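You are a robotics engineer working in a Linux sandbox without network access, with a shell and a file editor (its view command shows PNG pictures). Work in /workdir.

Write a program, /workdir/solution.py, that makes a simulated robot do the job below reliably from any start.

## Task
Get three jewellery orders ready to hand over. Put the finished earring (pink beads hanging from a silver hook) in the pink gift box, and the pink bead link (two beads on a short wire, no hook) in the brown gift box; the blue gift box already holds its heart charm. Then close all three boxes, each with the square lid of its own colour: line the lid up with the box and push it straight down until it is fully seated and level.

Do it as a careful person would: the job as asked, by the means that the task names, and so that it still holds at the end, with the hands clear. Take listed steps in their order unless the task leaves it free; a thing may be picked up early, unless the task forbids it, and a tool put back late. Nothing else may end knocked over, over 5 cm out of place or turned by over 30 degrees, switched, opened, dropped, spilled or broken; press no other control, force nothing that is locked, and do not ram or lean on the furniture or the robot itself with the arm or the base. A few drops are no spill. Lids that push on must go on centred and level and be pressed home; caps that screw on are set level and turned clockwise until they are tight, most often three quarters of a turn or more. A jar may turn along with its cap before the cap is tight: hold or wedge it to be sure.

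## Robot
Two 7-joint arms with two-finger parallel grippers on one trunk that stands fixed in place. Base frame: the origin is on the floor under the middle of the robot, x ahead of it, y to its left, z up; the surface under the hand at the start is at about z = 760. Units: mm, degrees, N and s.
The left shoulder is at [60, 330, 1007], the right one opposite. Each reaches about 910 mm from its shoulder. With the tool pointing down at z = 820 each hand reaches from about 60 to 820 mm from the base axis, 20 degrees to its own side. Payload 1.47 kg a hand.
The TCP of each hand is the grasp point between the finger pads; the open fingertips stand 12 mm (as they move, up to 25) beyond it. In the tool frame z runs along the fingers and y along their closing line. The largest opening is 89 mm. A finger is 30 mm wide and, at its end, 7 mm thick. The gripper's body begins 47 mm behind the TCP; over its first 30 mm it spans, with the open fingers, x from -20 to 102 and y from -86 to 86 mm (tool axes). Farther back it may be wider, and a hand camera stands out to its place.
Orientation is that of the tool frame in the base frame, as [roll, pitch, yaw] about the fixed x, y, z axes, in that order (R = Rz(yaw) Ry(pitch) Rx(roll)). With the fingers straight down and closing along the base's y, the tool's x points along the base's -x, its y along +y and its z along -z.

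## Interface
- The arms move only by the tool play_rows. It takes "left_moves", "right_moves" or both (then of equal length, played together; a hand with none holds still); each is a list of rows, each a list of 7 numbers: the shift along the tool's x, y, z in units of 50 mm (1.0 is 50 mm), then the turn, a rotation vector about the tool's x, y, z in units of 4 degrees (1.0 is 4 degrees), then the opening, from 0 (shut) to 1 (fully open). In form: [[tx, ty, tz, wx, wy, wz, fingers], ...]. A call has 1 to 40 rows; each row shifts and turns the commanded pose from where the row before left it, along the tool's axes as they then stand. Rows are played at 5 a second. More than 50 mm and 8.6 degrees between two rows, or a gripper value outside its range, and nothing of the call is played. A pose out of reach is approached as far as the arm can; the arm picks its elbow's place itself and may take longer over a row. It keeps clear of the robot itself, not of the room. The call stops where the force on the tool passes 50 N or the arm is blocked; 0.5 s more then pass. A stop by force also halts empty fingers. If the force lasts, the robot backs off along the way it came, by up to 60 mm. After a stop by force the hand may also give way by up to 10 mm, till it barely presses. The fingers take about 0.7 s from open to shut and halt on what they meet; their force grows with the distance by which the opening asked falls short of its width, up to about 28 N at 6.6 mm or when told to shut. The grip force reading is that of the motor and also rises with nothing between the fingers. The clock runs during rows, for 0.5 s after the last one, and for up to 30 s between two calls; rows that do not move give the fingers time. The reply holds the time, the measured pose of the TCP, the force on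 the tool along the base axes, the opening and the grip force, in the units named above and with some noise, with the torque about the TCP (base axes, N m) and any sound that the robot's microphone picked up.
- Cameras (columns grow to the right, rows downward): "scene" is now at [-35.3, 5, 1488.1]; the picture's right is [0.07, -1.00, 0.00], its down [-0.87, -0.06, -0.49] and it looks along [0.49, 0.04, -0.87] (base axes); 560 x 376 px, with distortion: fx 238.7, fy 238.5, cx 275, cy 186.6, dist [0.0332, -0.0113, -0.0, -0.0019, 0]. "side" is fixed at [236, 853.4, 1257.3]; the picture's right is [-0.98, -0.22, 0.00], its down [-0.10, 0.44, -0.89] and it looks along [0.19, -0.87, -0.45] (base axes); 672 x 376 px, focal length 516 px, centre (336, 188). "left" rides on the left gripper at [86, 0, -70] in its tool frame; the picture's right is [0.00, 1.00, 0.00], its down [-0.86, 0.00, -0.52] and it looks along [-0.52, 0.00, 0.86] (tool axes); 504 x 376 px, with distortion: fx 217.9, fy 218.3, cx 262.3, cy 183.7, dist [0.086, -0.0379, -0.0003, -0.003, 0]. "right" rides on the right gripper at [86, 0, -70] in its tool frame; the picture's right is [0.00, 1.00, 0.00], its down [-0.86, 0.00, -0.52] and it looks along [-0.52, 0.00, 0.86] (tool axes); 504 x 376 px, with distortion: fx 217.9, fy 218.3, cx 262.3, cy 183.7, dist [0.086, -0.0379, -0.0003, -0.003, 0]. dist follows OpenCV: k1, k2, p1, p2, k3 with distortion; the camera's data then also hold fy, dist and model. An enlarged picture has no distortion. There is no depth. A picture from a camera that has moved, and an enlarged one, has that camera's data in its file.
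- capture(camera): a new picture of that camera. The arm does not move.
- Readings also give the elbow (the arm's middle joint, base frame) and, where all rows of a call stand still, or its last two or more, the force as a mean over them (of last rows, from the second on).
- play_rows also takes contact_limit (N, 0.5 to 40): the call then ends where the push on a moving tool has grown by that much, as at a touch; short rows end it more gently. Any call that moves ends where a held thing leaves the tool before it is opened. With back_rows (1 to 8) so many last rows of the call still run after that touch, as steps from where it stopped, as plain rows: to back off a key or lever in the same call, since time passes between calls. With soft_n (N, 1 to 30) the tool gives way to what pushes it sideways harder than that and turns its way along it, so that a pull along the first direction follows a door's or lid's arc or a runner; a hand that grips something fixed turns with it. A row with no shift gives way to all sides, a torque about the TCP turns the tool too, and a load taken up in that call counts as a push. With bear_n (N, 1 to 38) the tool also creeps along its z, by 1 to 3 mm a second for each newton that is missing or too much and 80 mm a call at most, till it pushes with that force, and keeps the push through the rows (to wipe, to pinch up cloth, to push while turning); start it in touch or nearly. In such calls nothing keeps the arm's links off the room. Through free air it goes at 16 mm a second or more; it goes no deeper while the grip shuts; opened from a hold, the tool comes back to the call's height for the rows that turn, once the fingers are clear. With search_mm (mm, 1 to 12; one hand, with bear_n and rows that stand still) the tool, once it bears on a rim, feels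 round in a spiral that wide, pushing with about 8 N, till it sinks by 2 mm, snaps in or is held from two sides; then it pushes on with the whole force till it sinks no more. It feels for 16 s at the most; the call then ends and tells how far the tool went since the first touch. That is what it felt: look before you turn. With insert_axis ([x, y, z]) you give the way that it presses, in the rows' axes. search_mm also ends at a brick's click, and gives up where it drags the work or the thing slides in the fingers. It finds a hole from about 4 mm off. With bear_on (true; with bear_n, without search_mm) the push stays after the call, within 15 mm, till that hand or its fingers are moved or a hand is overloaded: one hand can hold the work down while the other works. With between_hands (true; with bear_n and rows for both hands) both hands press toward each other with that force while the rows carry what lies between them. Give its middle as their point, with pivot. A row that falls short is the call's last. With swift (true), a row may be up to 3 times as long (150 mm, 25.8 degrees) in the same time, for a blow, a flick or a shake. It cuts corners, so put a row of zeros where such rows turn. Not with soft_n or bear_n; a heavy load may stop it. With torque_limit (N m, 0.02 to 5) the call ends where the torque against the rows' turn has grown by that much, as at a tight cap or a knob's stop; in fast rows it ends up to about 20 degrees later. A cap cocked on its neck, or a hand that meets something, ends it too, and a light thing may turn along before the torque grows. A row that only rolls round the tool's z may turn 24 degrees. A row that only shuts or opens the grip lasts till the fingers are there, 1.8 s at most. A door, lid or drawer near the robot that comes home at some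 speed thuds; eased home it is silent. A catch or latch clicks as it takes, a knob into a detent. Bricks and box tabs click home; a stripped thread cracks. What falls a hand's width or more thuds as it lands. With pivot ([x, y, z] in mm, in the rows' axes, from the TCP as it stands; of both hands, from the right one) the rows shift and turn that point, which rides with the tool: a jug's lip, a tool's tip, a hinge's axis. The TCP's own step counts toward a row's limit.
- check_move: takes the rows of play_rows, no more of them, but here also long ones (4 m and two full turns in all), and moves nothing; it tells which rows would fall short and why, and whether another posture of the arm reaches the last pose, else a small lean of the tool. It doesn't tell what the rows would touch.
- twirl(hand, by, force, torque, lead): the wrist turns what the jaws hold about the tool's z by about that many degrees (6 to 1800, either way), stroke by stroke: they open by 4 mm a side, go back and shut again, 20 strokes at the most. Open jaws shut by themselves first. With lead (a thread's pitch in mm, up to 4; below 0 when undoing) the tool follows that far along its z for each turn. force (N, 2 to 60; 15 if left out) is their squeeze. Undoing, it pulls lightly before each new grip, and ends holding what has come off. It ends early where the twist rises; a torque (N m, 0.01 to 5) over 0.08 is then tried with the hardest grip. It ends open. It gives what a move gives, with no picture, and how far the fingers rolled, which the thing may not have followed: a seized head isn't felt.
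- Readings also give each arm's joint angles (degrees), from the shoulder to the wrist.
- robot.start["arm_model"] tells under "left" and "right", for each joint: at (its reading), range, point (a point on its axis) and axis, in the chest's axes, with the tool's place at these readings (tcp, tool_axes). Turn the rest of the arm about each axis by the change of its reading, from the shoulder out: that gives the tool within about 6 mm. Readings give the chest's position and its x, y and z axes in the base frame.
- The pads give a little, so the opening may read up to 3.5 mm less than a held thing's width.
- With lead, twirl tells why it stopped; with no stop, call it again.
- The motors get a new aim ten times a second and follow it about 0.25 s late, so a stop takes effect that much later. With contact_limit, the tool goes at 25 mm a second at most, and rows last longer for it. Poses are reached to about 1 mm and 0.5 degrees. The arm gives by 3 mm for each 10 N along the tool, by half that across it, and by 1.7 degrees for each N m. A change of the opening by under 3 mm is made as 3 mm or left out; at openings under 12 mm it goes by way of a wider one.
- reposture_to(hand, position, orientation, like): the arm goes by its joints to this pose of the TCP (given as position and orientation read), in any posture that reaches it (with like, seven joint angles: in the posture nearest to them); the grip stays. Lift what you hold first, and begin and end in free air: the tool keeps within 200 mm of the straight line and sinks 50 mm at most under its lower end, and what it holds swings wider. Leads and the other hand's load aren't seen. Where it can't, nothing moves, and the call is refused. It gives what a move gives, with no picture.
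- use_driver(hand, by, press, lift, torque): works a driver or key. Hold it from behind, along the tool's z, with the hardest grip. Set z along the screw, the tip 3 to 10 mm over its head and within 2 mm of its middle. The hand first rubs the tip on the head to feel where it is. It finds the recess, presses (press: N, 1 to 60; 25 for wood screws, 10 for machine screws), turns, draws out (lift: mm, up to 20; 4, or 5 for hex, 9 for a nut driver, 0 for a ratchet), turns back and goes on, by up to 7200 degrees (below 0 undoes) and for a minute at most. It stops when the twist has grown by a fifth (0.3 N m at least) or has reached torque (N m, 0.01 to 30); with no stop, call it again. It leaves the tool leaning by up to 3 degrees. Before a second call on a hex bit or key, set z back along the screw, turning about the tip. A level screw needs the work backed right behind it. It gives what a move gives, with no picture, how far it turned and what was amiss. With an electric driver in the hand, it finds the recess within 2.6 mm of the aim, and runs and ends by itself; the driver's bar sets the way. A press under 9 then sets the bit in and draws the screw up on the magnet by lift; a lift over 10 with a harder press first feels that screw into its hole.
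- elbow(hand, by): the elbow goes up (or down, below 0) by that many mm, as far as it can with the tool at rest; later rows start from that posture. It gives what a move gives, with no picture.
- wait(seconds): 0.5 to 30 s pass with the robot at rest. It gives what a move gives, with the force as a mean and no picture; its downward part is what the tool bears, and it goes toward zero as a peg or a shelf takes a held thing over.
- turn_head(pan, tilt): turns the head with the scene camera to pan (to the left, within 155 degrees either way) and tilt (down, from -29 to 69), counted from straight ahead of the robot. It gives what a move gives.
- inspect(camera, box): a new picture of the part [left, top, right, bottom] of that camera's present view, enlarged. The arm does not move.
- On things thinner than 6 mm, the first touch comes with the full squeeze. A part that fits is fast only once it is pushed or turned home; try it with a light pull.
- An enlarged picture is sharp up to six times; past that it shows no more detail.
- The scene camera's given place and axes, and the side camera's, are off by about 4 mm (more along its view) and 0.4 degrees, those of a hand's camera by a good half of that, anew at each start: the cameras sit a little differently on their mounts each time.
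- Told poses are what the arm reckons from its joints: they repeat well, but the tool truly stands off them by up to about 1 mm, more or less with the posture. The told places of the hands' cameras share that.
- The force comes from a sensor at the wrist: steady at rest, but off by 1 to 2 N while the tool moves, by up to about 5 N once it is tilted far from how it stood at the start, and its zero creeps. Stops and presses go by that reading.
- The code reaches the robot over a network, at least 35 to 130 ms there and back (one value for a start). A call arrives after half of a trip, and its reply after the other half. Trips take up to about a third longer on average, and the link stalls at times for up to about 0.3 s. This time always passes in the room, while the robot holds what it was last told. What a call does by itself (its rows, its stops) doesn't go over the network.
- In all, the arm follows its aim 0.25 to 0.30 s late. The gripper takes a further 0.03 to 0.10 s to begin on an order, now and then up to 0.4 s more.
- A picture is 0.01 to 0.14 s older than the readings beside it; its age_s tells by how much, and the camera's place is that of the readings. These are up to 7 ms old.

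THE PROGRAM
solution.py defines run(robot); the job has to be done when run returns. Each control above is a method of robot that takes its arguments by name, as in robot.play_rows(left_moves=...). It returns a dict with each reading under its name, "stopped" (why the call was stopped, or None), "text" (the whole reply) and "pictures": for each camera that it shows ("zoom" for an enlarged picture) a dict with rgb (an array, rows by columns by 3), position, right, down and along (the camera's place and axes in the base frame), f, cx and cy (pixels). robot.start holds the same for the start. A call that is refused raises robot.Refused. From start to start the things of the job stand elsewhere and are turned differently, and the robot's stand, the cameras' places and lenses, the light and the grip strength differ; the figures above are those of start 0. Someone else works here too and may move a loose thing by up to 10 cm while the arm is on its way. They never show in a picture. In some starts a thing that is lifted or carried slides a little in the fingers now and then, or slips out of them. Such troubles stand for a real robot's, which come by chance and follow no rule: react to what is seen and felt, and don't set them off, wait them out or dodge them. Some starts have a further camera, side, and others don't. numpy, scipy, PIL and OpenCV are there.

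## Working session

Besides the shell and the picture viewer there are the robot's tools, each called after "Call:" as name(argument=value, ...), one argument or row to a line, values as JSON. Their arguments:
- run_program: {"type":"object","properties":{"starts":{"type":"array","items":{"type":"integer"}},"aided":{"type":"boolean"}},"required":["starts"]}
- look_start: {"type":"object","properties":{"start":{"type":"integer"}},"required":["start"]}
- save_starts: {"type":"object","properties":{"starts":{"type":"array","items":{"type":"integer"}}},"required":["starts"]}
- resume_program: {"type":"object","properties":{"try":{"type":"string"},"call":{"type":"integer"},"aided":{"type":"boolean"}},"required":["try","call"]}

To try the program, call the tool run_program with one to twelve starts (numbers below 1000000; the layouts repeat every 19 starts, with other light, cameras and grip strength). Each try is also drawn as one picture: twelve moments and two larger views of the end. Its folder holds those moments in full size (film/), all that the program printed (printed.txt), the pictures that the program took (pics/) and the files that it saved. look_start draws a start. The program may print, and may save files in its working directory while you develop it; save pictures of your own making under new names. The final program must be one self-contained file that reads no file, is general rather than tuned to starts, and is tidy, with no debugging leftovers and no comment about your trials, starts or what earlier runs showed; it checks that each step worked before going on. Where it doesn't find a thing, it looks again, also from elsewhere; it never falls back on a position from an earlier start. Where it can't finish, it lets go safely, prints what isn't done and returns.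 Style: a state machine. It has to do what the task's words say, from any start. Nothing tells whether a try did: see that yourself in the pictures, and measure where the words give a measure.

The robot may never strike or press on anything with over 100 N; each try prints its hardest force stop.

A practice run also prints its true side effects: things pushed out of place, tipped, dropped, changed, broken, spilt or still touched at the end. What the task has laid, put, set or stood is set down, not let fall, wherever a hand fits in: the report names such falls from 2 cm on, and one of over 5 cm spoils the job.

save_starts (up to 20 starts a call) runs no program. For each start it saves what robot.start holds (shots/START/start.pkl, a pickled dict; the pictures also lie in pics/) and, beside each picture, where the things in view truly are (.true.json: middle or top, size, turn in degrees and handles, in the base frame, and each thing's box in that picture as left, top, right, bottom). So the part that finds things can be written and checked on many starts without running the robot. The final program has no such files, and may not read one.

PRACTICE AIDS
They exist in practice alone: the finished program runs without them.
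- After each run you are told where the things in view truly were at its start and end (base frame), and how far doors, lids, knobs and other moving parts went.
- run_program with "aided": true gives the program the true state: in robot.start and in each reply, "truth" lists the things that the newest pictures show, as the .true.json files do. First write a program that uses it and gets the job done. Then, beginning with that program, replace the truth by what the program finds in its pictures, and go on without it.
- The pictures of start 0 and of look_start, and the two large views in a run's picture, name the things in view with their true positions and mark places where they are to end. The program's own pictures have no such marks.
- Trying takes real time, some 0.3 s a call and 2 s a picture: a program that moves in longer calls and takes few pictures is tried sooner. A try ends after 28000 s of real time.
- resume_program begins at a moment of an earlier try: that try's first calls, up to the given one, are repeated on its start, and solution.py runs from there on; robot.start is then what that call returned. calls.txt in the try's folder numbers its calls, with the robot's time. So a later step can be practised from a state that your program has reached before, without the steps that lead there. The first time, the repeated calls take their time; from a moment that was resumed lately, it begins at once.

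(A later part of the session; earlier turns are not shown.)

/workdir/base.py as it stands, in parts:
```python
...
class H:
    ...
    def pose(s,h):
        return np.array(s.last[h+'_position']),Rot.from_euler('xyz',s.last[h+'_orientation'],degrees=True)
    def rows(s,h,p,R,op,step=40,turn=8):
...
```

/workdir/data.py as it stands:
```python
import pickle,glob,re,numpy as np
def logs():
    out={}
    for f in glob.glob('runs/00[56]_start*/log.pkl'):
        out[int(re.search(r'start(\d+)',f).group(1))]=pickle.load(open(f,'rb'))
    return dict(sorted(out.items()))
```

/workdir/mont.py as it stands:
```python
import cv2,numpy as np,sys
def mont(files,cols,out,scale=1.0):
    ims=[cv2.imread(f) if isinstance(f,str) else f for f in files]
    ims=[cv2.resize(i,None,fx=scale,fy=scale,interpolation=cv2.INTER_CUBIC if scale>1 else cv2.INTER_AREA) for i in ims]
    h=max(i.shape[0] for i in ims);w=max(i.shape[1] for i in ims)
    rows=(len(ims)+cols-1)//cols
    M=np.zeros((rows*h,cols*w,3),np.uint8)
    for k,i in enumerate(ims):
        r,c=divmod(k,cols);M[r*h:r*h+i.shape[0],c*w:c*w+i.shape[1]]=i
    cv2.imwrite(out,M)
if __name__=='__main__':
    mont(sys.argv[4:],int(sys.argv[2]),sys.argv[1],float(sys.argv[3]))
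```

```bash
cd /workdir; cat > vision.py <<'E'
"""Pack two pieces of jewellery into their gift boxes and close three boxes.

The head camera surveys the bench, the hand cameras measure each thing just
before it is touched, and a state machine checks every step before the next.
Units are mm, degrees, N and s; places are in the robot's base frame.
"""
from dataclasses import dataclass, field

import cv2
import numpy as np
from scipy import ndimage
from scipy.spatial.transform import Rotation

# ------------------------------------------------------------------ the things
TABLE = 760.0
BOX_HALF, BOX_HEIGHT, BOX_WALL = 35.0, 26.0, 1.5
LID_HALF, LID_HEIGHT = 37.0, 12.0
RIM = TABLE + BOX_HEIGHT
LID_LYING = TABLE + LID_HEIGHT          # top of a lid that lies on the bench
LID_SEATED = RIM + 1.3                  # top of a lid that is pressed home
BEAD_RADIUS = 3.0
# Hue of the card as (log red/green, log blue/green), relative to the grey bench.
HUES = {"pink": np.array([0.15, 0.075]),
        "brown": np.array([0.15, -0.265]),
        "blue": np.array([-0.195, 0.03])}
BEAD_HUE = np.array([0.89, 0.45])       # as a direction only
UP = np.array([0.0, 0.0, 1.0])
SIDES = [np.array(n, float) for n in ((1, 0, 0), (0, 1, 0), (-1, 0, 0), (0, -1, 0))]


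def unit(v):
    return v / np.linalg.norm(v, axis=-1, keepdims=True)


def heading(yaw):
    return np.array([np.cos(np.radians(yaw)), np.sin(np.radians(yaw)), 0.0])


def wrap(angle, period=360.0):
    return (angle + period / 2) % period - period / 2


def at_height(point, z):
    return np.array([point[0], point[1], z], float)


def apart(a, b):
    return float(np.hypot(a[0] - b[0], a[1] - b[1]))


@dataclass
class Pose:
    """A frame. For a box or a lid it sits in the middle of the top."""
    p: np.ndarray
    r: Rotation

    @staticmethod
    def level(point, yaw):
        return Pose(np.array(point, float), Rotation.from_euler("z", yaw, degrees=True))

    def __mul__(self, other):
        return Pose(self.apply(other.p), self.r * other.r)

    def apply(self, points):
        return self.r.apply(points) + self.p

    def inverse(self):
        return Pose(-self.r.inv().apply(self.p), self.r.inv())

    def moved(self, shift):
        return Pose(self.p + shift, self.r)

    @property
    def yaw(self):
        x = self.r.apply([1.0, 0, 0])
        return float(np.degrees(np.arctan2(x[1], x[0])))

    @property
    def tilt(self):
        return float(np.degrees(np.arccos(min(1.0, abs(self.r.apply(UP)[2])))))


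def block(half_x, half_y, z_low, z_high):
    return np.array([[x, y, z] for x in (-half_x, half_x) for y in (-half_y, half_y)
                     for z in (z_low, z_high)], float)


# -------------------------------------------------------------------- pictures
def log_hue(rgb):
    logs = np.log(rgb + 4.0)
    return np.stack([logs[..., 0] - logs[..., 1], logs[..., 2] - logs[..., 1]], -1)


def log_light(rgb):
    return np.log(rgb.mean(-1) + 4.0)


def likeness(hue, colour):
    """From 0 to 1: how much a hue looks like the card of this colour."""
    size = np.linalg.norm(HUES[colour])
    axis = HUES[colour] / size
    along = hue @ axis / size
    across = np.abs(hue @ np.array([-axis[1], axis[0]])) / size
    return (np.clip(along, 0, 1) * np.clip(2.0 - across / 0.35, 0, 1)
            * np.clip(3.5 - along, 0, 1)).astype(np.float32)


class View:
    """A picture without distortion, together with its camera."""

    def __init__(self, picture, shift=0.0):
        self.rgb = picture["rgb"].astype(np.float32)
        self.origin = np.asarray(picture["position"], float) + shift
        self.axes = np.array([picture["right"], picture["down"], picture["along"]], float)
        self.f = picture["f"]
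        self.centre = np.array([picture["cx"], picture["cy"]]) - 0.5
        self.clear = self.rgb.max(-1) > 0
        self._grey = None

    @staticmethod
    def stitched(pictures):
        """One wide view out of several enlargements from the same camera pose."""
        f = pictures[0]["f"]
        boxes = [(np.array([[0, 0], p["rgb"].shape[1::-1]]) - [p["cx"], p["cy"]]) * f / p["f"]
                 for p in pictures]
        low, high = np.min(boxes, (0, 1)), np.max(boxes, (0, 1))
        size = tuple(int(n) for n in high - low)
        total = np.zeros(size[::-1] + (4,), np.float32)
        for p, box in zip(pictures, boxes):
            scale = f / p["f"]
            to_wide = np.column_stack([scale * np.eye(2), box[0] - low + (scale - 1) / 2])
            inside = np.pad(np.ones(np.subtract(p["rgb"].shape[:2], 4), np.uint8), 2)
            weight = cv2.distanceTransform(inside, cv2.DIST_L1, 3)[..., None]
            total += cv2.warpAffine(np.dstack([p["rgb"] * weight, weight]), to_wide, size)
        rgb = total[..., :3] / np.maximum(total[..., 3:], 1e-6)
        return View({**pictures[0], "rgb": rgb, "cx": -low[0], "cy": -low[1]})

    def depth(self, points):
        return (points - self.origin) @ self.axes[2]

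    def project(self, points):
        local = (points - self.origin) @ self.axes.T
        return self.f * local[..., :2] / np.maximum(local[..., 2:], 1e-3) + self.centre

    def sample(self, pixels):
        return cv2.remap(self.rgb, pixels.astype(np.float32), None, cv2.INTER_LINEAR,
                         borderMode=cv2.BORDER_REPLICATE)

    def shows(self, pixels):
        col, row = np.moveaxis(np.round(np.clip(pixels, -1, 1e5)).astype(int), -1, 0)
        rows, cols = self.clear.shape
        inside = (col >= 0) & (col < cols) & (row >= 0) & (row < rows)
        return inside & self.clear[np.clip(row, 0, rows - 1), np.clip(col, 0, cols - 1)]

    def without(self, *solids):
        """The same view, blind where these convex solids stand in the way."""
        view = object.__new__(View)
        mask = self.clear.astype(np.uint8)
        for corners in solids:
            outline = np.clip(self.project(corners), -1e4, 1e4).astype(np.int32)
            cv2.fillConvexPoly(mask, cv2.convexHull(outline), 0)
        view.__dict__.update(self.__dict__, clear=mask > 0)
        return view

    @property
    def grey(self):
        """The hue of the bare bench: the commonest one among the light pixels."""
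        if self._grey is None:
            smooth = cv2.blur(self.rgb, (5, 5))[::4, ::4][self.clear[::4, ::4]]
            hues = log_hue(smooth[smooth.mean(-1) > 0.6 * np.median(smooth)])
            grey = np.median(hues, 0)
            for radius in (0.1, 0.05, 0.05):
                near = hues[np.linalg.norm(hues - grey, axis=1) < radius]
                grey = np.median(near, 0) if len(near) else grey
            self._grey = grey
        return self._grey


class Plan:
    """A view redrawn as seen from above, true to scale at one height."""

    def __init__(self, view, low, high, z, step):
        self.low, self.z, self.step = np.array(low[:2], float), z, step
        x, y = np.meshgrid(np.arange(low[0], high[0], step),
                           np.arange(low[1], high[1], step), indexing="ij")
        points = np.dstack([x, y, np.full_like(x, z)])
        pixels = view.project(points)
        pixels_per_cell = step * view.f / max(view.depth(points.mean((0, 1))), 50.0)
        source = cv2.GaussianBlur(view.rgb, (0, 0), max(0.3, 0.35 * pixels_per_cell))
        self.rgb = cv2.remap(source, pixels.astype(np.float32), None, cv2.INTER_LINEAR,
                             borderMode=cv2.BORDER_REPLICATE)
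        self.seen = view.shows(pixels)
        self.hue = log_hue(self.rgb) - view.grey.astype(np.float32)
        self.light = log_light(self.rgb)

    @staticmethod
    def around(view, point, radius, z, step):
        return Plan(view, point - radius, point + radius, z, step)

    def points(self, cells):
        xy = self.low + np.asarray(cells) * self.step
        return np.concatenate([xy, np.full(xy.shape[:-1] + (1,), self.z)], -1)

    def background(self, layer, width):
        """The local median of a layer over about this width."""
        skip = max(1, round(width / self.step / 9))
        filled = np.where(self.seen, layer, np.median(layer[self.seen]) if self.seen.any() else 0)
        small = cv2.resize(filled.astype(np.float32), None, fx=1 / skip, fy=1 / skip,
                           interpolation=cv2.INTER_AREA)
        small = ndimage.median_filter(small, 9, mode="nearest")
        return cv2.resize(small, layer.shape[::-1], interpolation=cv2.INTER_LINEAR)

    def local_hue(self, width):
        return self.hue - np.dstack([self.background(self.hue[..., i], width) for i in (0, 1)])

    def squares(self, layer, bands, turn, least, most):
        """Best places for a square pattern: bands of (from, to, weight) round its middle."""
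        reach = int(1.42 * bands[-1][1] / self.step) + 1
        x, y = np.mgrid[-reach:reach + 1, -reach:reach + 1] * self.step
        layer = np.where(self.seen, layer, 0).astype(np.float32)
        yaws, scores = np.arange(0, 90, turn), []
        for yaw in yaws:
            c, s, _ = heading(yaw)
            out = np.maximum(np.abs(c * x + s * y), np.abs(c * y - s * x))
            masks = [np.clip((np.minimum(out - a, b - out)) / self.step + 0.5, 0, 1)
                     for a, b, _ in bands]
            kernel = sum(band[2] * m / m.sum() for band, m in zip(bands, masks))
            scores.append(cv2.filter2D(layer, -1, kernel.astype(np.float32),
                                       borderType=cv2.BORDER_CONSTANT))
        best, which = np.max(scores, 0), np.argmax(scores, 0)
        peaks = np.argwhere((best == ndimage.maximum_filter(best, int(30 / self.step)))
                            & (best > least))
        peaks = sorted(map(tuple, peaks), key=lambda cell: -best[cell])[:most]
        return [Pose.level(self.points(cell), yaws[which[cell]]) for cell in peaks]


# ---------------------------------------------------------------- edge fitting
FLAT = (1, 1, 0, 0, 0, 1)       # which of x, y, z and the three turns a fit may change
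LEVEL = (1, 1, 1, 0, 0, 1)
FREE = (1, 1, 1, 1, 1, 1)
SHIFT = (1, 1, 1, 0, 0, 0)
PROFILE_STEP = 0.5              # pixels between the samples across an edge


@dataclass
class Fit:
    pose: Pose
    share: float = 0.0          # of the visible outline, the part that matches
    length: float = 0.0         # the length that matches


def slope(profiles):
    return ndimage.gaussian_filter1d(profiles, 1.0 / PROFILE_STEP, axis=1, order=1,
                                     mode="nearest") / PROFILE_STEP


def fit_edges(view, pose, outline, respond, reaches, free):
    """Move a pose till the edges of its outline lie on the peaks of a response.

    outline(pose, view) lists (start, end, outward) in the thing's own frame;
    respond(profiles, pixels per mm) rates the samples across those edges.
    """
    fit, free = Fit(pose), np.array(free, bool)
    for reach in reaches:
        body, runs, outs = [], [], []
        for start, end, outward in outline(pose, view):
            count = max(2, int(np.linalg.norm(end - start) / 1.5))
            body += list(np.linspace(start, end, count + 2)[1:-1])
            runs += [unit(end - start)] * count
            outs += [outward] * count
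        body = np.array(body)
        points = pose.apply(body)
        pixels = view.project(points)
        run = unit(view.project(points + pose.r.apply(runs)) - pixels)
        out = view.project(points + pose.r.apply(outs)) - pixels
        normal = run[:, ::-1] * [1, -1]
        across = (out * normal).sum(1)
        normal *= np.where(across < 0, -1, 1)[:, None]
        scale = view.f / max(np.median(view.depth(points)), 20.0)
        keep = view.shows(pixels - 2 * normal) & view.shows(pixels + 2 * normal)
        if keep.sum() < 8:
            return Fit(pose)
        body, pixels, normal, run = body[keep], pixels[keep], normal[keep], run[keep]
        span, margin = max(reach * scale, 1.5), 1.5 * scale + 3
        offsets = np.arange(-(span + margin), span + margin, PROFILE_STEP)
        lines = pixels[:, None] + offsets[:, None] * normal[:, None]
        profiles = np.mean([view.sample(lines + k * max(0.5 * scale, 1) * run[:, None])
                            for k in (-1, -0.5, 0, 0.5, 1)], 0)
        response = respond(profiles, np.abs(across[keep]))
        peak = np.argmax(np.where(np.abs(offsets) <= span, response, -np.inf), 1)
        before, top, after = (response[np.arange(len(peak)), peak + k] for k in (-1, 0, 1))
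        found = (top > 1) & (top >= before) & (top >= after)
        fine = 0.5 * (after - before) / np.maximum(2 * top - before - after, 1e-6)
        targets = pixels + (offsets[peak] + PROFILE_STEP * np.clip(fine, -1, 1))[:, None] * normal
        tolerance = max(0.2 * reach * scale, 0.5)
        for widen in (4, 2, 1, 1):
            points = pose.apply(body)
            pixels = view.project(points)
            misses = ((targets - pixels) * normal).sum(1)
            by_shift = np.stack([((view.project(points + 0.1 * e) - pixels) * normal).sum(1) * 10
                                 for e in np.eye(3)], 1)
            jacobian = np.hstack([by_shift, np.cross(points - pose.p, by_shift) / 40])[:, free]
            weighted = jacobian.T * found / (1 + (misses / (widen * tolerance)) ** 2) ** 2
            change = np.zeros(6)
            change[free] = np.linalg.solve(
                weighted @ jacobian + 0.01 * scale ** 2 * np.eye(free.sum()), weighted @ misses)
            pose = Pose(pose.p + change[:3], Rotation.from_rotvec(change[3:] / 40) * pose.r)
        good = found & (np.abs(misses) < max(0.35 * scale, 0.9))
        fit = Fit(pose, good.mean(), 1.5 * good.sum())
    return fit


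def any_edge(profiles, _):
    return np.linalg.norm(slope(profiles), axis=2) / (0.012 * profiles.mean((1, 2))[:, None] + 0.3)


def dark_edge(profiles, _):
    return slope(profiles.mean(2)) / 5.0


def colour_edge(view, colour):
    def respond(profiles, _):
        smooth = ndimage.uniform_filter1d(profiles, 3, axis=1)
        return -slope(likeness(log_hue(smooth) - view.grey, colour)) / 0.05
    return respond


def light_line(profiles, scales):
    """Response to a box's rim: lighter than the inside, and mostly than the outside."""
    rise = slope(log_light(profiles))
    half = np.maximum(0.5 * BOX_WALL * scales, 1.0)[:, None] / PROFILE_STEP
    rows, cols = np.indices(rise.shape).astype(float)
    inner = ndimage.map_coordinates(rise, [rows, cols - half], order=1, mode="nearest")
    outer = -ndimage.map_coordinates(rise, [rows, cols + half], order=1, mode="nearest")
    return (np.clip(inner, None, 0.3) + np.clip(outer, 0, 0.3)) * np.clip(inner / 0.008, 0, 1) / 0.015


def faces_camera(pose, view, normal, half):
    return (pose.inverse().apply(view.origin) @ normal) > half


def rim_outline(pose, view):
    half = BOX_HALF - BOX_WALL / 2
    return [(half * n - (half - 1) * np.cross(UP, n), half * n + (half - 1) * np.cross(UP, n), n)
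            for n in SIDES]


def lid_outline(pose, view):
    """The silhouette: the lower edge of each side in view, else its upper edge."""
    edges = []
    shown = [faces_camera(pose, view, n, LID_HALF) for n in SIDES]
    for i, n in enumerate(SIDES):
        along = SIDES[(i + 1) % 4]
        middle = LID_HALF * n - LID_HEIGHT * UP * shown[i]
        edges.append((middle - (LID_HALF - 1) * along, middle + (LID_HALF - 1) * along, n))
        if shown[i] != shown[(i + 1) % 4]:
            corner = LID_HALF * (n + along)
            edges.append((corner, corner - LID_HEIGHT * UP, along if shown[i] else n))
    return edges


def fit_box(view, pose, free, reach=5.0):
    rough = fit_edges(view, pose, rim_outline, light_line, (reach, 0.6 * reach), FLAT)
    return fit_edges(view, rough.pose, rim_outline, light_line, (2.5, 1.5, 0.8), free)


def fit_lid(view, pose, colour, free, reach=6.0):
    rough = fit_edges(view, pose, lid_outline, colour_edge(view, colour),
                      (reach, 0.6 * reach, 2.0), free)
    return fit_edges(view, rough.pose, lid_outline, any_edge, (1.0, 0.7), free)


# -------------------------------------------------------------- boxes and lids
def wall_colours(view, box):
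    """How much the outer walls in view look like each colour."""
    spots = [BOX_HALF * n + a * np.cross(UP, n) - d * UP for n in SIDES
             if faces_camera(box, view, n, BOX_HALF + 0.12 * (view.origin[2] - RIM))
             for a in np.linspace(-30, 30, 21) for d in (7, 11, 15, 19)]
    pixels = view.project(box.apply(np.reshape(spots, (-1, 3)))) if spots else np.zeros((0, 2))
    pixels = pixels[view.shows(pixels)]
    if len(pixels) < 20:
        return dict.fromkeys(HUES, 0.0)
    hue = log_hue(view.sample(pixels[None])[0]) - view.grey
    return {colour: float(likeness(hue, colour).mean()) for colour in HUES}


def find_boxes(view, low, high, free=FLAT):
    """The open boxes in a part of the bench, as {colour: pose}."""
    plan = Plan(view, low, high, RIM, 1.25)
    detail = np.clip(plan.light - cv2.GaussianBlur(plan.light, (0, 0), 2.5), -0.05, 0.05) / 0.05
    bands = ((29.5, 32.5, -0.7), (33.0, 35.5, 1.0), (36.0, 38.5, -0.3))
    ranked = []
    for guess in plan.squares(detail, bands, 3, 0.35, 8):
        fit = fit_box(view, guess, free, 3.5)
        walls = wall_colours(view, fit.pose)
        colour = max(walls, key=walls.get)
        if fit.share > 0.6 and fit.length > 150 and walls[colour] > 0.3:
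            ranked.append((fit.share + walls[colour], colour, fit.pose))
    return {colour: pose for _, colour, pose in sorted(ranked, key=lambda r: r[0])}


def find_lid(view, colour, low, high, z=LID_LYING, free=FLAT):
    """The best fit of this colour's lid in a part of the bench, or None."""
    plan = Plan(view, low, high, z, 2.0)
    bands = ((-9.0, 35.0, 1.0), (40.0, 48.0, -0.5))
    fits = [fit_lid(view, guess, colour, free)
            for guess in plan.squares(likeness(plan.hue, colour), bands, 5, 0.5, 3)]
    fits = [fit for fit in fits if fit.share > 0.6 and fit.length > 160]
    return max(fits, key=lambda fit: fit.share, default=None)
E
cat > t_survey.py <<'E'
from data import *
from vision import *
import time,sys
D=logs()
for s,L in D.items():
    t0=time.time()
    V=View.stitched([e['pic'] for e in L if e['tag']=='tile'])
    if s==6: cv2.imwrite('view/wide.png',V.rgb[:,:,::-1])
    T=[t for e in L if e['tag'] in('tile','scene') for t in e['truth']]
    def err(p,name):
        t=min([t for t in T if t['name']==name],key=lambda t:apart(t['centre'],p.p))
        return '%3.0f,%3.0f,%4.1f'%(p.p[0]-t['centre'][0],p.p[1]-t['centre'][1],wrap(p.yaw-t['yaw'],90))
    lo,hi=(170,-620),(880,660)
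    B=find_boxes(V,lo,hi)
    o='%2d '%s
    for c in HUES:
        o+=' B%s '%c[:2]+((err(B[c],'gift box')+' %.2f %.2f'%(fit_box(V,B[c],FLAT).share,wall_colours(V,B[c])[c])) if c in B else 'NONE')
    for c in HUES:
        f=find_lid(V,c,lo,hi)
        o+=' L%s '%c[:2]+((err(f.pose,'gift box lid')+' %.2f'%f.share) if f else 'NONE')
    print(o,'%.1fs'%(time.time()-t0))
E
python3 t_survey.py
```

```text
 1  Bpi  -1,  1, 0.4 1.00 1.00 Bbr  -1,  1, 0.0 0.99 0.95 Bbl  -1,  1,-0.1 1.00 0.83 Lpi  -2,  1, 0.1 0.94 Lbr  -1,  1,-0.1 1.00 Lbl  -1,  1, 0.1 0.90 1.5s
 2  Bpi  -5,  6, 0.3 0.80 0.96 Bbr  -5,  9,-0.1 0.97 0.99 Bbl  -6,  7, 0.3 0.99 0.80 Lpi  -4,  9, 0.2 0.75 Lbr  -5, 13, 0.6 0.80 Lbl  -6,  5, 0.4 1.00 1.5s
 3  Bpi   6,-14, 0.1 1.00 1.00 Bbr   5,-16, 0.1 0.98 0.95 Bbl   6,-15,-0.3 1.00 0.85 Lpi NONE Lbr NONE Lbl   6,-15,-0.8 0.94 1.4s
 4  Bpi   3, -1, 0.2 1.00 1.00 Bbr   2, -0, 0.7 1.00 0.92 Bbl   1,  1, 0.2 1.00 0.98 Lpi   3, -2,-0.2 0.72 Lbr   3, -1,-0.0 0.73 Lbl  -1,  2, 0.1 0.94 1.6s
 5  Bpi  -2,  3, 0.3 1.00 1.00 Bbr  -2,  2,-0.1 0.90 0.96 Bbl  -3,  2, 0.3 0.92 0.92 Lpi   1,  5, 0.7 0.94 Lbr   0,  3, 0.7 0.93 Lbl  -4,  1, 0.9 0.99 1.5s
 6  Bpi   5,  5,-0.3 1.00 1.00 Bbr   6,  5,-0.6 1.00 0.92 Bbl   6,  5,-0.2 1.00 0.95 Lpi   4,  6, 0.3 0.89 Lbr   4,  7,-0.2 1.00 Lbl   8,  6,-0.1 0.82 1.6s
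 7  Bpi   5,  1, 0.2 1.00 0.99 Bbr   5,  2, 0.3 1.00 0.96 Bbl   7,  2,-0.2 1.00 0.96 Lpi   4,  3, 0.3 0.98 Lbr   5,  2,-0.0 1.00 Lbl   8,  2,-0.4 0.92 1.6s
 8  Bpi  -4,  6, 0.6 1.00 1.00 Bbr  -4,  6,-0.3 1.00 0.95 Bbl  -3,  7,-0.2 0.98 1.00 Lpi  -5,  5,-0.1 0.81 Lbr  -4,  5, 0.5 0.91 Lbl  -3,  8, 0.7 0.79 1.5s
 9  Bpi  -1,  5,-0.3 1.00 0.97 Bbr  -1,  7,-0.3 0.94 0.94 Bbl  -2,  5,-0.1 1.00 0.94 Lpi  -2,  6, 0.3 0.96 Lbr  -1,  8, 0.4 0.98 Lbl  -1,  3,-0.5 0.89 1.6s
10  Bpi   3, -5,-0.5 1.00 1.00 Bbr   4, -6, 0.4 1.00 0.98 Bbl   4, -5,-0.2 1.00 0.84 Lpi   3, -7,-0.3 0.75 Lbr   3, -5,-0.1 0.84 Lbl   3, -5,-0.3 0.91 1.6s
11  Bpi   7, -7, 0.1 0.98 0.81 Bbr   5, -7,-0.5 1.00 0.95 Bbl   7, -6,-0.3 0.99 0.98 Lpi   7,-12, 0.2 0.75 Lbr   6, -9, 0.3 0.72 Lbl   9, -2, 0.5 0.70 1.5s
12  Bpi  -7,  3, 0.4 0.89 0.99 Bbr  -5,  4,-0.2 0.85 0.96 Bbl  -6,  2,-0.0 0.96 0.90 Lpi  -8,  9, 0.8 0.94 Lbr  -5,  7, 0.1 1.00 Lbl  -7, -2,-0.4 0.79 1.6s
13  Bpi   5, -1,-0.4 1.00 1.00 Bbr   6, -1,-0.1 1.00 1.00 Bbl   6, -1,-0.1 0.98 0.93 Lpi   4,  1, 0.1 0.74 Lbr   6,  0,-0.1 1.00 Lbl   6, -2, 0.1 1.00 1.5s
14  Bpi  -5, -3, 0.8 1.00 1.00 Bbr  -4, -4,-0.1 1.00 0.93 Bbl  -5, -3, 0.3 1.00 0.90 Lpi  -2, -4, 0.8 0.74 Lbr  -3, -4, 0.1 0.91 Lbl  -7, -3, 0.6 0.74 1.5s
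15  Bpi   0, -8, 0.4 1.00 1.00 Bbr  -0, -8, 0.5 1.00 1.00 Bbl   0, -8,-0.0 1.00 0.94 Lpi   2,-11,-0.2 0.84 Lbr  -0, -8,-0.8 0.70 Lbl NONE 1.6s
16  Bpi  -5, -0, 0.4 1.00 1.00 Bbr  -5, -1,-0.1 1.00 0.95 Bbl  -7, -2,-0.1 1.00 0.89 Lpi  -6,  2, 0.5 0.90 Lbr  -6,  1, 0.1 0.78 Lbl  -7, -3, 0.2 0.91 1.5s
17  Bpi   0, -2,-0.1 1.00 1.00 Bbr   0, -3,-0.3 1.00 0.92 Bbl   1, -3,-0.0 0.96 0.79 Lpi   1, -3,-0.7 0.83 Lbr   0, -3,-0.2 0.95 Lbl   0, -2, 0.3 0.87 1.6s
18  Bpi   2,  3,-0.2 1.00 1.00 Bbr   2,  3, 0.5 1.00 0.97 Bbl   3,  3, 0.3 0.97 0.94 Lpi   2,  2,-0.4 0.97 Lbr   3,  3, 0.0 0.78 Lbl   2,  4,-0.0 0.95 1.6s
19  Bpi  -7, -1,-1.1 0.91 0.94 Bbr  -5, -0,-0.9 0.97 0.91 Bbl  -5, -3,-0.5 0.98 0.89 Lpi  -9,  3,-0.2 0.76 Lbr  -6,  2,-0.3 1.00 Lbl  -4, -2,-0.2 0.82 1.5s[ WARN:0@8.156] global loadsave.cpp:1063 imwrite_ Unsupported depth image for selected encoder is fallbacked to CV_8U.
```

```bash
cd /workdir; python3 - <<'E'
s=open('vision.py').read()
s=s.replace('''    return fit_edges(view, rough.pose, lid_outline, any_edge, (1.0, 0.7), free)
''','''    if view.f / view.depth(rough.pose.p) < 1.5:
        return rough
    return fit_edges(view, rough.pose, lid_outline, any_edge, (1.0, 0.7), free)
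''')
open('vision.py','w').write(s)
E
cat > t2.py <<'E'
from data import *
from vision import *
D=logs();tr=[];fa=[]
for s,L in D.items():
    V=View.stitched([e['pic'] for e in L if e['tag']=='tile'])
    T=[t for e in L if e['tag'] in('tile','scene') for t in e['truth'] if t['name']=='gift box lid']
    plan=Plan(V,(170,-620),(880,660),LID_LYING,2.0)
    for c in HUES:
        for g in plan.squares(likeness(plan.hue,c),((-9.0, 35.0, 1.0), (40.0, 48.0, -0.5)),5,0.4,3):
            f=fit_lid(V,g,c,FLAT)
            (tr if min(apart(t['centre'],f.pose.p) for t in T)<25 else fa).append((round(f.share,2),s,c))
print(len(tr),sorted(tr)[:8]);print(len(fa),sorted(fa)[-8:])
E
python3 t2.py | sed 's/np.float64//g'
cat > t3.py <<'E'
from data import *
from vision import *
D=logs()
zs={'box':[],'lid':[]}
for s,L in D.items():
    o='%2d'%s
    for e in L:
        if e['tag'][:3] not in('box','lid'): continue
        V=View(e['pic']);h=e['tag'][4:];c=np.array(e['last'][h+'_position'])
        if e['tag'][:3]=='box':
            B=find_boxes(V,c-90,c+90,LEVEL);name='gift box'
            fs=[fit_box(V,b,LEVEL) for b in B.values()]
        else:
            fs=[f for f in (find_lid(V,k,c-90,c+90,free=LEVEL) for k in HUES) if f];name='gift box lid'
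        if not fs: o+=' %s none'%e['tag'][0];continue
        f=min(fs,key=lambda f:apart(f.pose.p,c));p=f.pose
        t=min([t for t in e['truth'] if t['name']==name],key=lambda t:apart(t['centre'],p.p))
        dz=p.p[2]-t['foot_top_z'][1]; zs[e['tag'][:3]].append(dz)
        o+=' %s%4.1f %.2f'%(e['tag'][0],dz,f.share)
    print(o)
print({k:(np.mean(v),np.std(v)) for k,v in zs.items()})
E
python3 t3.py
```

```text
57 [((0.61), 11, 'pink'), ((0.67), 15, 'pink'), ((0.7), 3, 'pink'), ((0.73), 2, 'brown'), ((0.73), 8, 'pink'), ((0.74), 17, 'pink'), ((0.75), 19, 'brown'), ((0.77), 8, 'blue')]
48 [((0.27), 5, 'blue'), ((0.27), 6, 'pink'), ((0.27), 18, 'pink'), ((0.29), 9, 'pink'), ((0.29), 16, 'blue'), ((0.3), 11, 'blue'), ((0.33), 17, 'pink'), ((0.45), 19, 'blue')]
 1 l-0.9 0.86 b-1.6 1.00 b-1.7 1.00 b-1.8 1.00 l-2.0 0.88 b-2.9 1.00 b-2.7 1.00 b-3.1 1.00
 2 l-2.1 0.95 b none b none b-2.7 0.93 l-1.7 1.00 b-2.6 0.99 b-2.9 0.67 b-3.3 1.00
 3 l 1.7 1.00 b 0.8 1.00 b 0.8 1.00 b 1.0 1.00 l-6.8 0.95 b 0.2 0.65 b none b none
 4 l-3.3 0.97 b-4.0 1.00 b-4.2 1.00 b-4.1 1.00 l-0.7 0.89 b-1.4 1.00 b-1.2 1.00 b-1.2 1.00
 5 l-4.0 0.87 b-5.3 1.00 b-5.1 0.99 b-4.8 0.85 l-2.1 1.00 b-2.8 0.98 b-2.7 0.62 b-3.0 1.00
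 6 l 0.5 1.00 b-0.8 1.00 b-0.6 0.99 b-0.8 1.00 l-2.0 1.00 b-2.8 1.00 b-2.6 0.99 b-2.4 1.00
 7 l 3.4 0.96 b 2.2 1.00 b 2.0 1.00 b 1.6 1.00 l 0.3 0.92 b-0.8 1.00 b-0.5 1.00 b-0.6 1.00
 8 l 4.2 0.86 b 3.2 0.98 b 3.5 1.00 b none l-2.6 0.94 b-3.7 1.00 b-3.8 0.99 b-3.7 1.00
 9 l-1.1 1.00 b-2.2 1.00 b-2.0 1.00 b-2.0 1.00 l 0.3 0.95 b-0.4 1.00 b-0.7 0.98 b-0.5 1.00
10 l-0.2 0.95 b-0.2 1.00 b-0.5 1.00 b-0.1 0.98 l-0.0 0.97 b-0.5 0.95 b-0.8 0.98 b-0.6 0.97
11 l-1.2 0.95 b none b-2.2 0.68 b-1.8 0.91 l none b none b none b none
12 l 4.6 0.84 b 3.7 1.00 b 3.5 1.00 b 3.5 1.00 l 3.0 1.00 b 2.2 1.00 b 2.2 1.00 b 2.2 1.00
13 l 2.7 0.85 b 1.9 1.00 b 2.3 1.00 b 2.2 1.00 l-0.6 0.94 b-1.4 1.00 b-1.3 1.00 b-1.4 1.00
14 l-1.7 0.83 b-2.5 1.00 b-2.7 1.00 b-2.2 1.00 l 3.3 0.97 b 2.4 1.00 b 2.2 0.99 b 2.3 1.00
15 l-2.8 0.89 b-3.5 0.65 b-3.6 1.00 b-3.7 1.00 l none b none b none b none
16 l 1.8 0.98 b 1.1 1.00 b 1.1 0.99 b 1.1 1.00 l 0.6 0.87 b-0.7 1.00 b-0.1 0.99 b-0.3 1.00
17 l 1.6 1.00 b 1.1 0.99 b 1.0 0.97 b 0.8 0.95 l-2.4 0.96 b-3.4 1.00 b-3.4 0.62 b-3.2 1.00
18 l 2.8 0.98 b 2.6 1.00 b 3.1 1.00 b 2.6 0.87 l-0.2 1.00 b-1.2 0.81 b-0.8 0.78 b-1.0 1.00
19 l-2.6 0.94 b-2.9 1.00 b-3.3 1.00 b-3.0 1.00 l-4.6 0.95 b-5.3 1.00 b none b-5.5 1.00
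{'box': (np.float64(-0.9762950439421189), np.float64(2.33866717117419)), 'lid': (np.float64(-0.4041950879524734), np.float64(2.5637202313759833))}
```

```bash
cd /workdir; python3 - <<'E'
from data import *
from mont import mont
D=logs()
for s in (11,15,3):
    d=pickle.load(open(f'shots/{s}/start.pkl','rb'));print(s,d['left_joint angles'],d['left_orientation'])
    for e in D[s]:
        if e['tag'] in('scene','lid_left'): print('  ',e['tag'],e['last']['left_position'],e['last']['left_orientation'],e['last']['left_joint angles'],(e['last']['stopped'] or '')[:200])
for s in range(19):
    d=pickle.load(open(f'shots/{s}/start.pkl','rb'));print(s,np.round(d['left_joint angles']).astype(int),np.round(d['right_joint angles']).astype(int),d['left_orientation'][2],d['right_orientation'][2])
def g(s,t,i): return [x for x in D[s] if x['tag']==t][i]['pic']['rgb'][:,:,::-1]
mont([g(3,'box_left',1),g(5,'box_left',1),g(19,'box_left',1),g(8,'box_right',2),g(17,'box_left',1),g(11,'box_left',0)],3,'view/a.png',0.6)
E
```

```text
11 [-35.4, 7.7, -3.0, 101.2, 0.4, 71.2, 141.5] [180.0, 0.0, 180.0]
   scene [299.7, 500.8, 1060.4] [179.8, 0.1, -134.8] [-64.4, -39.6, 20.4, 133.3, 12.7, 84.4, 175.5] 
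   lid_left [601.4, 379.6, 889.1] [179.8, -0.4, -135.9] [-128.8, -91.0, 70.5, 99.6, 87.4, 109.8, 175.3] 
15 [-53.9, -14.9, 7.9, 109.9, 2.1, 84.9, 133.6] [180.0, 0.0, -180.0]
   scene [299.6, 500.2, 1060.1] [-179.7, 0.0, -135.0] [-64.7, -39.7, 20.4, 133.4, 13.2, 84.7, 175.0] 
   lid_left [560.8, 340.3, 914.6] [179.3, -0.2, -135.6] [-125.5, -102.0, 57.9, 107.4, 92.1, 124.1, 175.3] 
3 [37.2, -21.6, -14.8, 117.8, -5.4, 83.2, -156.0] [-180.0, 0.0, -180.0]
   scene [299.7, 500.0, 1060.1] [-179.9, 0.1, -135.1] [11.5, -45.4, -31.3, 132.7, -21.7, 88.2, -146.1] 
   lid_left [601.3, 492.9, 829.9] [-179.9, -0.1, -146.8] [-1.9, 28.3, -16.9, 103.7, 10.5, 49.6, -170.5] 
0 [  40  -15  -14  117   -4   78 -153] [  83  -28  -50  120  -21   80 -139] -180.0 179.9
1 [ 121  -34  -98   96  -35   80 -152] [  55  -10  -25  116   -4   73 -149] -180.0 180.0
2 [  41   -8  -12  111   -2   77 -150] [  82  -43  -52  117  -32   92 -142] -180.0 -180.0
3 [  37  -22  -15  118   -5   83 -156] [  64  -31  -25  120  -12   88 -138] -180.0 180.0
4 [  27   -2    5  113    0   68 -148] [  71  -47  -40  127  -28   92 -140] 179.9 179.9
5 [  46   -8  -17  120   -3   68 -150] [  78  -35  -45  122  -24   84 -139] 179.9 -180.0
6 [  39  -16  -14  116   -4   80 -154] [  82  -27  -49  122  -21   77 -139] 179.9 -179.9
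7 [  23    4   13  110   -1   66 -143] [  73  -45  -41  127  -28   90 -139] 180.0 -180.0
8 [  25    0    8  110    0   71 -147] [  93  -31  -75  111  -31   80 -153] 180.0 180.0
9 [  38  -21  -15  122   -6   79 -156] [  79  -33  -45  118  -23   87 -140] 179.9 -180.0
10 [  37  -25  -17  128   -7   76 -157] [  80  -31  -49  126  -24   77 -138] 180.0 180.0
11 [-35   8  -3 101   0  71 142] [  76  -41  -41  120  -26   93 -139] 180.0 -179.9
12 [  39  -15  -14  114   -4   80 -153] [  60  -21  -21  116   -8   84 -139] 179.9 180.0
13 [  61  -28  -23  119  -10   86 -139] [  99  -42  -59  114  -35   91 -133] 179.9 -179.9
14 [  61  -34  -24  122  -13   89 -139] [  84  -25  -49  114  -19   83 -140] -180.0 -180.0
15 [-54 -15   8 110   2  85 134] [  81  -31  -47  120  -23   83 -139] -180.0 179.9
16 [  84  -37  -48  123  -27   84 -136] [  55  -20  -17  118   -6   81 -140] 179.9 -179.9
17 [  36  -24  -15  119   -6   84 -157] [  83  -23  -50  121  -18   75 -140] -180.0 -180.0
18 [  51  -20  -14  116   -5   83 -141] [  89  -35  -53  110  -27   92 -139] 180.0 179.5
```

View /workdir/view/a.png

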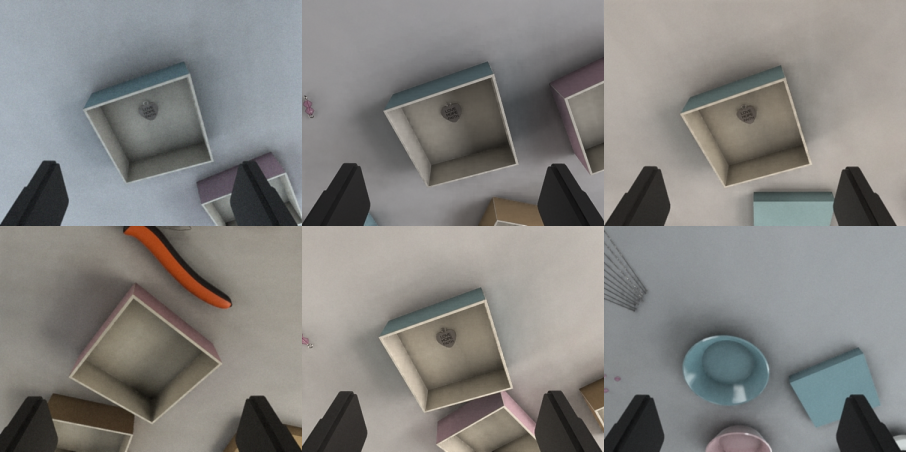

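```bash
cd /workdir
python3 - <<'E'
s=open('vision.py').read()
old=s[s.index('def light_line'):s.index('def faces_camera')]
new='''def light_line(profiles, scales):
    """Response to a box's rim: two edges a wall apart, mostly with the lighter part between."""
    rise = slope(log_light(profiles))
    half = np.maximum(0.5 * BOX_WALL * scales, 1.0)[:, None] / PROFILE_STEP
    rows, cols = np.indices(rise.shape).astype(float)
    inner = ndimage.map_coordinates(rise, [rows, cols - half], order=1, mode="nearest")
    outer = -ndimage.map_coordinates(rise, [rows, cols + half], order=1, mode="nearest")
    return sum(np.tanh(np.maximum(edge, -0.25 * edge) / 0.12) for edge in (inner, outer)) / 0.1


'''
s=s.replace(old,new)
s=s.replace("plan.squares(detail, bands, 3, 0.35, 8)","plan.squares(detail, bands, 3, 0.25, 8)")
s=s.replace("fits = [fit for fit in fits if fit.share > 0.6 and fit.length > 160]","fits = [fit for fit in fits if fit.share > 0.53 and fit.length > 150]")
open('vision.py','w').write(s)
E
python3 t3.py | cut -c1-100; python3 t_survey.py 2>/dev/null| grep -c NONE
cat > t4.py <<'E'
# measure rim inner/outer edges, wall foot and lid edges against the fitted pose
from data import *
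from vision import *
D=logs()
R={}
def edge_off(V,pose,A,B,n,rng,sign=0):
    P=pose.apply(np.linspace(A,B,40));o=np.arange(rng[0],rng[1],0.05)
    pr=V.sample(V.project(P[:,None]+o[:,None]*pose.r.apply(n))).mean(0)
    g=ndimage.gaussian_filter1d(pr,3,axis=0,order=1,mode='nearest')
    g=np.linalg.norm(g,axis=1) if sign==0 else sign*g.mean(1)
    k=np.argmax(g);return o[k] if 2<k<len(o)-3 and g[k]>0.25 else np.nan
for s,L in D.items():
    for h in('left','right'):
        E=[e for e in L if e['tag']=='box_'+h][:1]+[e for e in L if e['tag']=='lid_'+h]
        for e in E:
            V=View(e['pic']);c=np.array(e['last'][h+'_position'])
            if e['tag'][0]=='b':
                fs=[fit_box(V,b,LEVEL) for b in find_boxes(V,c-60,c+60,LEVEL).values()]
            else: fs=[f for f in (find_lid(V,k,c-60,c+60,free=LEVEL) for k in HUES) if f]
            if not fs or fs[0].share<.85: continue
            p=fs[0].pose
            if apart(p.p,c)>12: continue
            loc=unit(p.inverse().apply(V.origin)*[1,1,0])
            for n in SIDES:
                a=np.cross(UP,n)*25;k={1:'near',0:'side',-1:'far'}[round(loc@n)]
                if e['tag'][0]=='b':
                    R.setdefault('box in '+k,[]).append(33.5+edge_off(V,p,33.5*n-a,33.5*n+a,n,(-1,.9),1))
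                    R.setdefault('box out '+k,[]).append(35+edge_off(V,p,35*n-a,35*n+a,n,(-.9,1),-1))
                    if k=='near': R.setdefault('box foot',[]).append(26+edge_off(V,p,35*n-a-26*UP,35*n+a-26*UP,-UP,(-3,3)))
                else:
                    R.setdefault('lid top '+k,[]).append(37+edge_off(V,p,37*n-a,37*n+a,n,(-1.2,1.2)))
                    if k=='near': R.setdefault('lid foot',[]).append(12+edge_off(V,p,37*n-a-12*UP,37*n+a-12*UP,-UP,(-3,3)))
for k,v in sorted(R.items()): print(k,len(v),np.isfinite(v).sum(),np.round(np.nanpercentile(v,[10,50,90]),2))
E
python3 t4.py
```

```text
 1 l-0.9 0.86 b-1.5 1.00 b-1.6 1.00 b-1.7 1.00 l-2.0 0.88 b-2.8 0.99 b-2.5 0.99 b-2.9 1.00
 2 l-2.1 0.95 b none b none b-2.7 0.93 l-1.7 1.00 b-2.6 1.00 b-2.7 1.00 b-3.3 1.00
 3 l 1.7 1.00 b 0.8 0.99 b 0.8 1.00 b 1.0 1.00 l-6.8 0.95 b-7.2 1.00 b-7.2 0.98 b 0.5 0.63
 4 l-3.3 0.97 b-4.1 1.00 b-4.1 0.97 b-3.9 0.99 l-0.7 0.89 b-1.5 1.00 b-1.2 1.00 b-1.0 1.00
 5 l-4.0 0.87 b-5.3 0.99 b-5.2 0.98 b-4.6 0.85 l-2.1 1.00 b-2.8 0.91 b-2.6 0.66 b-3.0 1.00
 6 l 0.5 1.00 b-0.8 1.00 b-0.6 1.00 b-0.7 1.00 l-2.0 1.00 b-2.8 1.00 b-2.6 1.00 b-2.3 0.97
 7 l 3.4 0.96 b 2.2 0.99 b 2.0 0.99 b 1.7 1.00 l 0.3 0.92 b-0.7 1.00 b-0.5 1.00 b-0.4 1.00
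 8 l 4.2 0.86 b 3.1 0.99 b 3.5 1.00 b none l-2.6 0.94 b-3.7 1.00 b-3.8 1.00 b-3.6 1.00
 9 l-1.1 1.00 b-2.2 1.00 b-2.0 0.99 b-2.0 1.00 l 0.3 0.95 b-0.3 1.00 b-0.7 0.99 b-0.3 1.00
10 l-0.2 0.95 b-0.2 0.99 b-0.7 0.98 b-0.0 0.97 l-0.0 0.97 b-0.5 0.99 b-0.7 1.00 b-0.5 0.99
11 l-1.2 0.95 b none b-2.2 0.69 b-1.8 0.93 l none b none b none b none
12 l 4.6 0.84 b 3.7 1.00 b 3.4 1.00 b 3.6 1.00 l 3.0 1.00 b 2.2 1.00 b 2.2 1.00 b 2.3 1.00
13 l 2.7 0.85 b 2.0 1.00 b 2.3 1.00 b 2.2 1.00 l-0.6 0.94 b-1.4 1.00 b-1.3 0.99 b-1.3 1.00
14 l-1.7 0.83 b-2.5 1.00 b-2.5 0.97 b-2.1 0.97 l 3.3 0.97 b 2.5 1.00 b 2.2 1.00 b 2.4 1.00
15 l-2.8 0.89 b-3.7 0.69 b-3.6 1.00 b-3.6 1.00 l none b none b none b none
16 l 1.8 0.98 b 1.0 1.00 b 1.1 1.00 b 1.1 1.00 l 0.6 0.87 b-0.6 0.99 b-0.3 0.94 b-0.2 1.00
17 l 1.6 1.00 b 1.1 1.00 b 0.9 1.00 b 1.2 0.84 l-2.4 0.96 b-3.3 0.91 b-3.5 0.65 b-3.1 1.00
18 l 2.8 0.98 b 2.6 1.00 b 3.1 1.00 b 2.8 0.84 l-0.2 1.00 b-1.0 0.80 b-0.6 0.94 b-0.8 1.00
19 l-2.6 0.94 b-2.9 1.00 b-3.2 1.00 b-2.9 1.00 l-4.6 0.95 b-5.2 1.00 b none b-5.3 1.00
{'box': (np.float64(-1.0421262997172858), np.float64(2.458824054688444)), 'lid': (np.float64(-0.4041
0
box foot 31 26 [25.4 26.  26.6]
box in far 31 31 [33.3 33.5 33.7]
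box in near 31 31 [33.25 33.4  33.5 ]
box in side 62 62 [33.45 33.5  33.55]
box out far 31 31 [34.85 35.05 35.25]
box out near 31 31 [35.   35.05 35.15]
box out side 62 62 [34.95 35.   35.05]
lid foot 32 27 [11.37 11.9  12.3 ]
lid top far 32 32 [36.71 36.95 37.  ]
lid top near 32 32 [36.9 37.  37.2]
lid top side 64 64 [37.   37.05 37.05]
```

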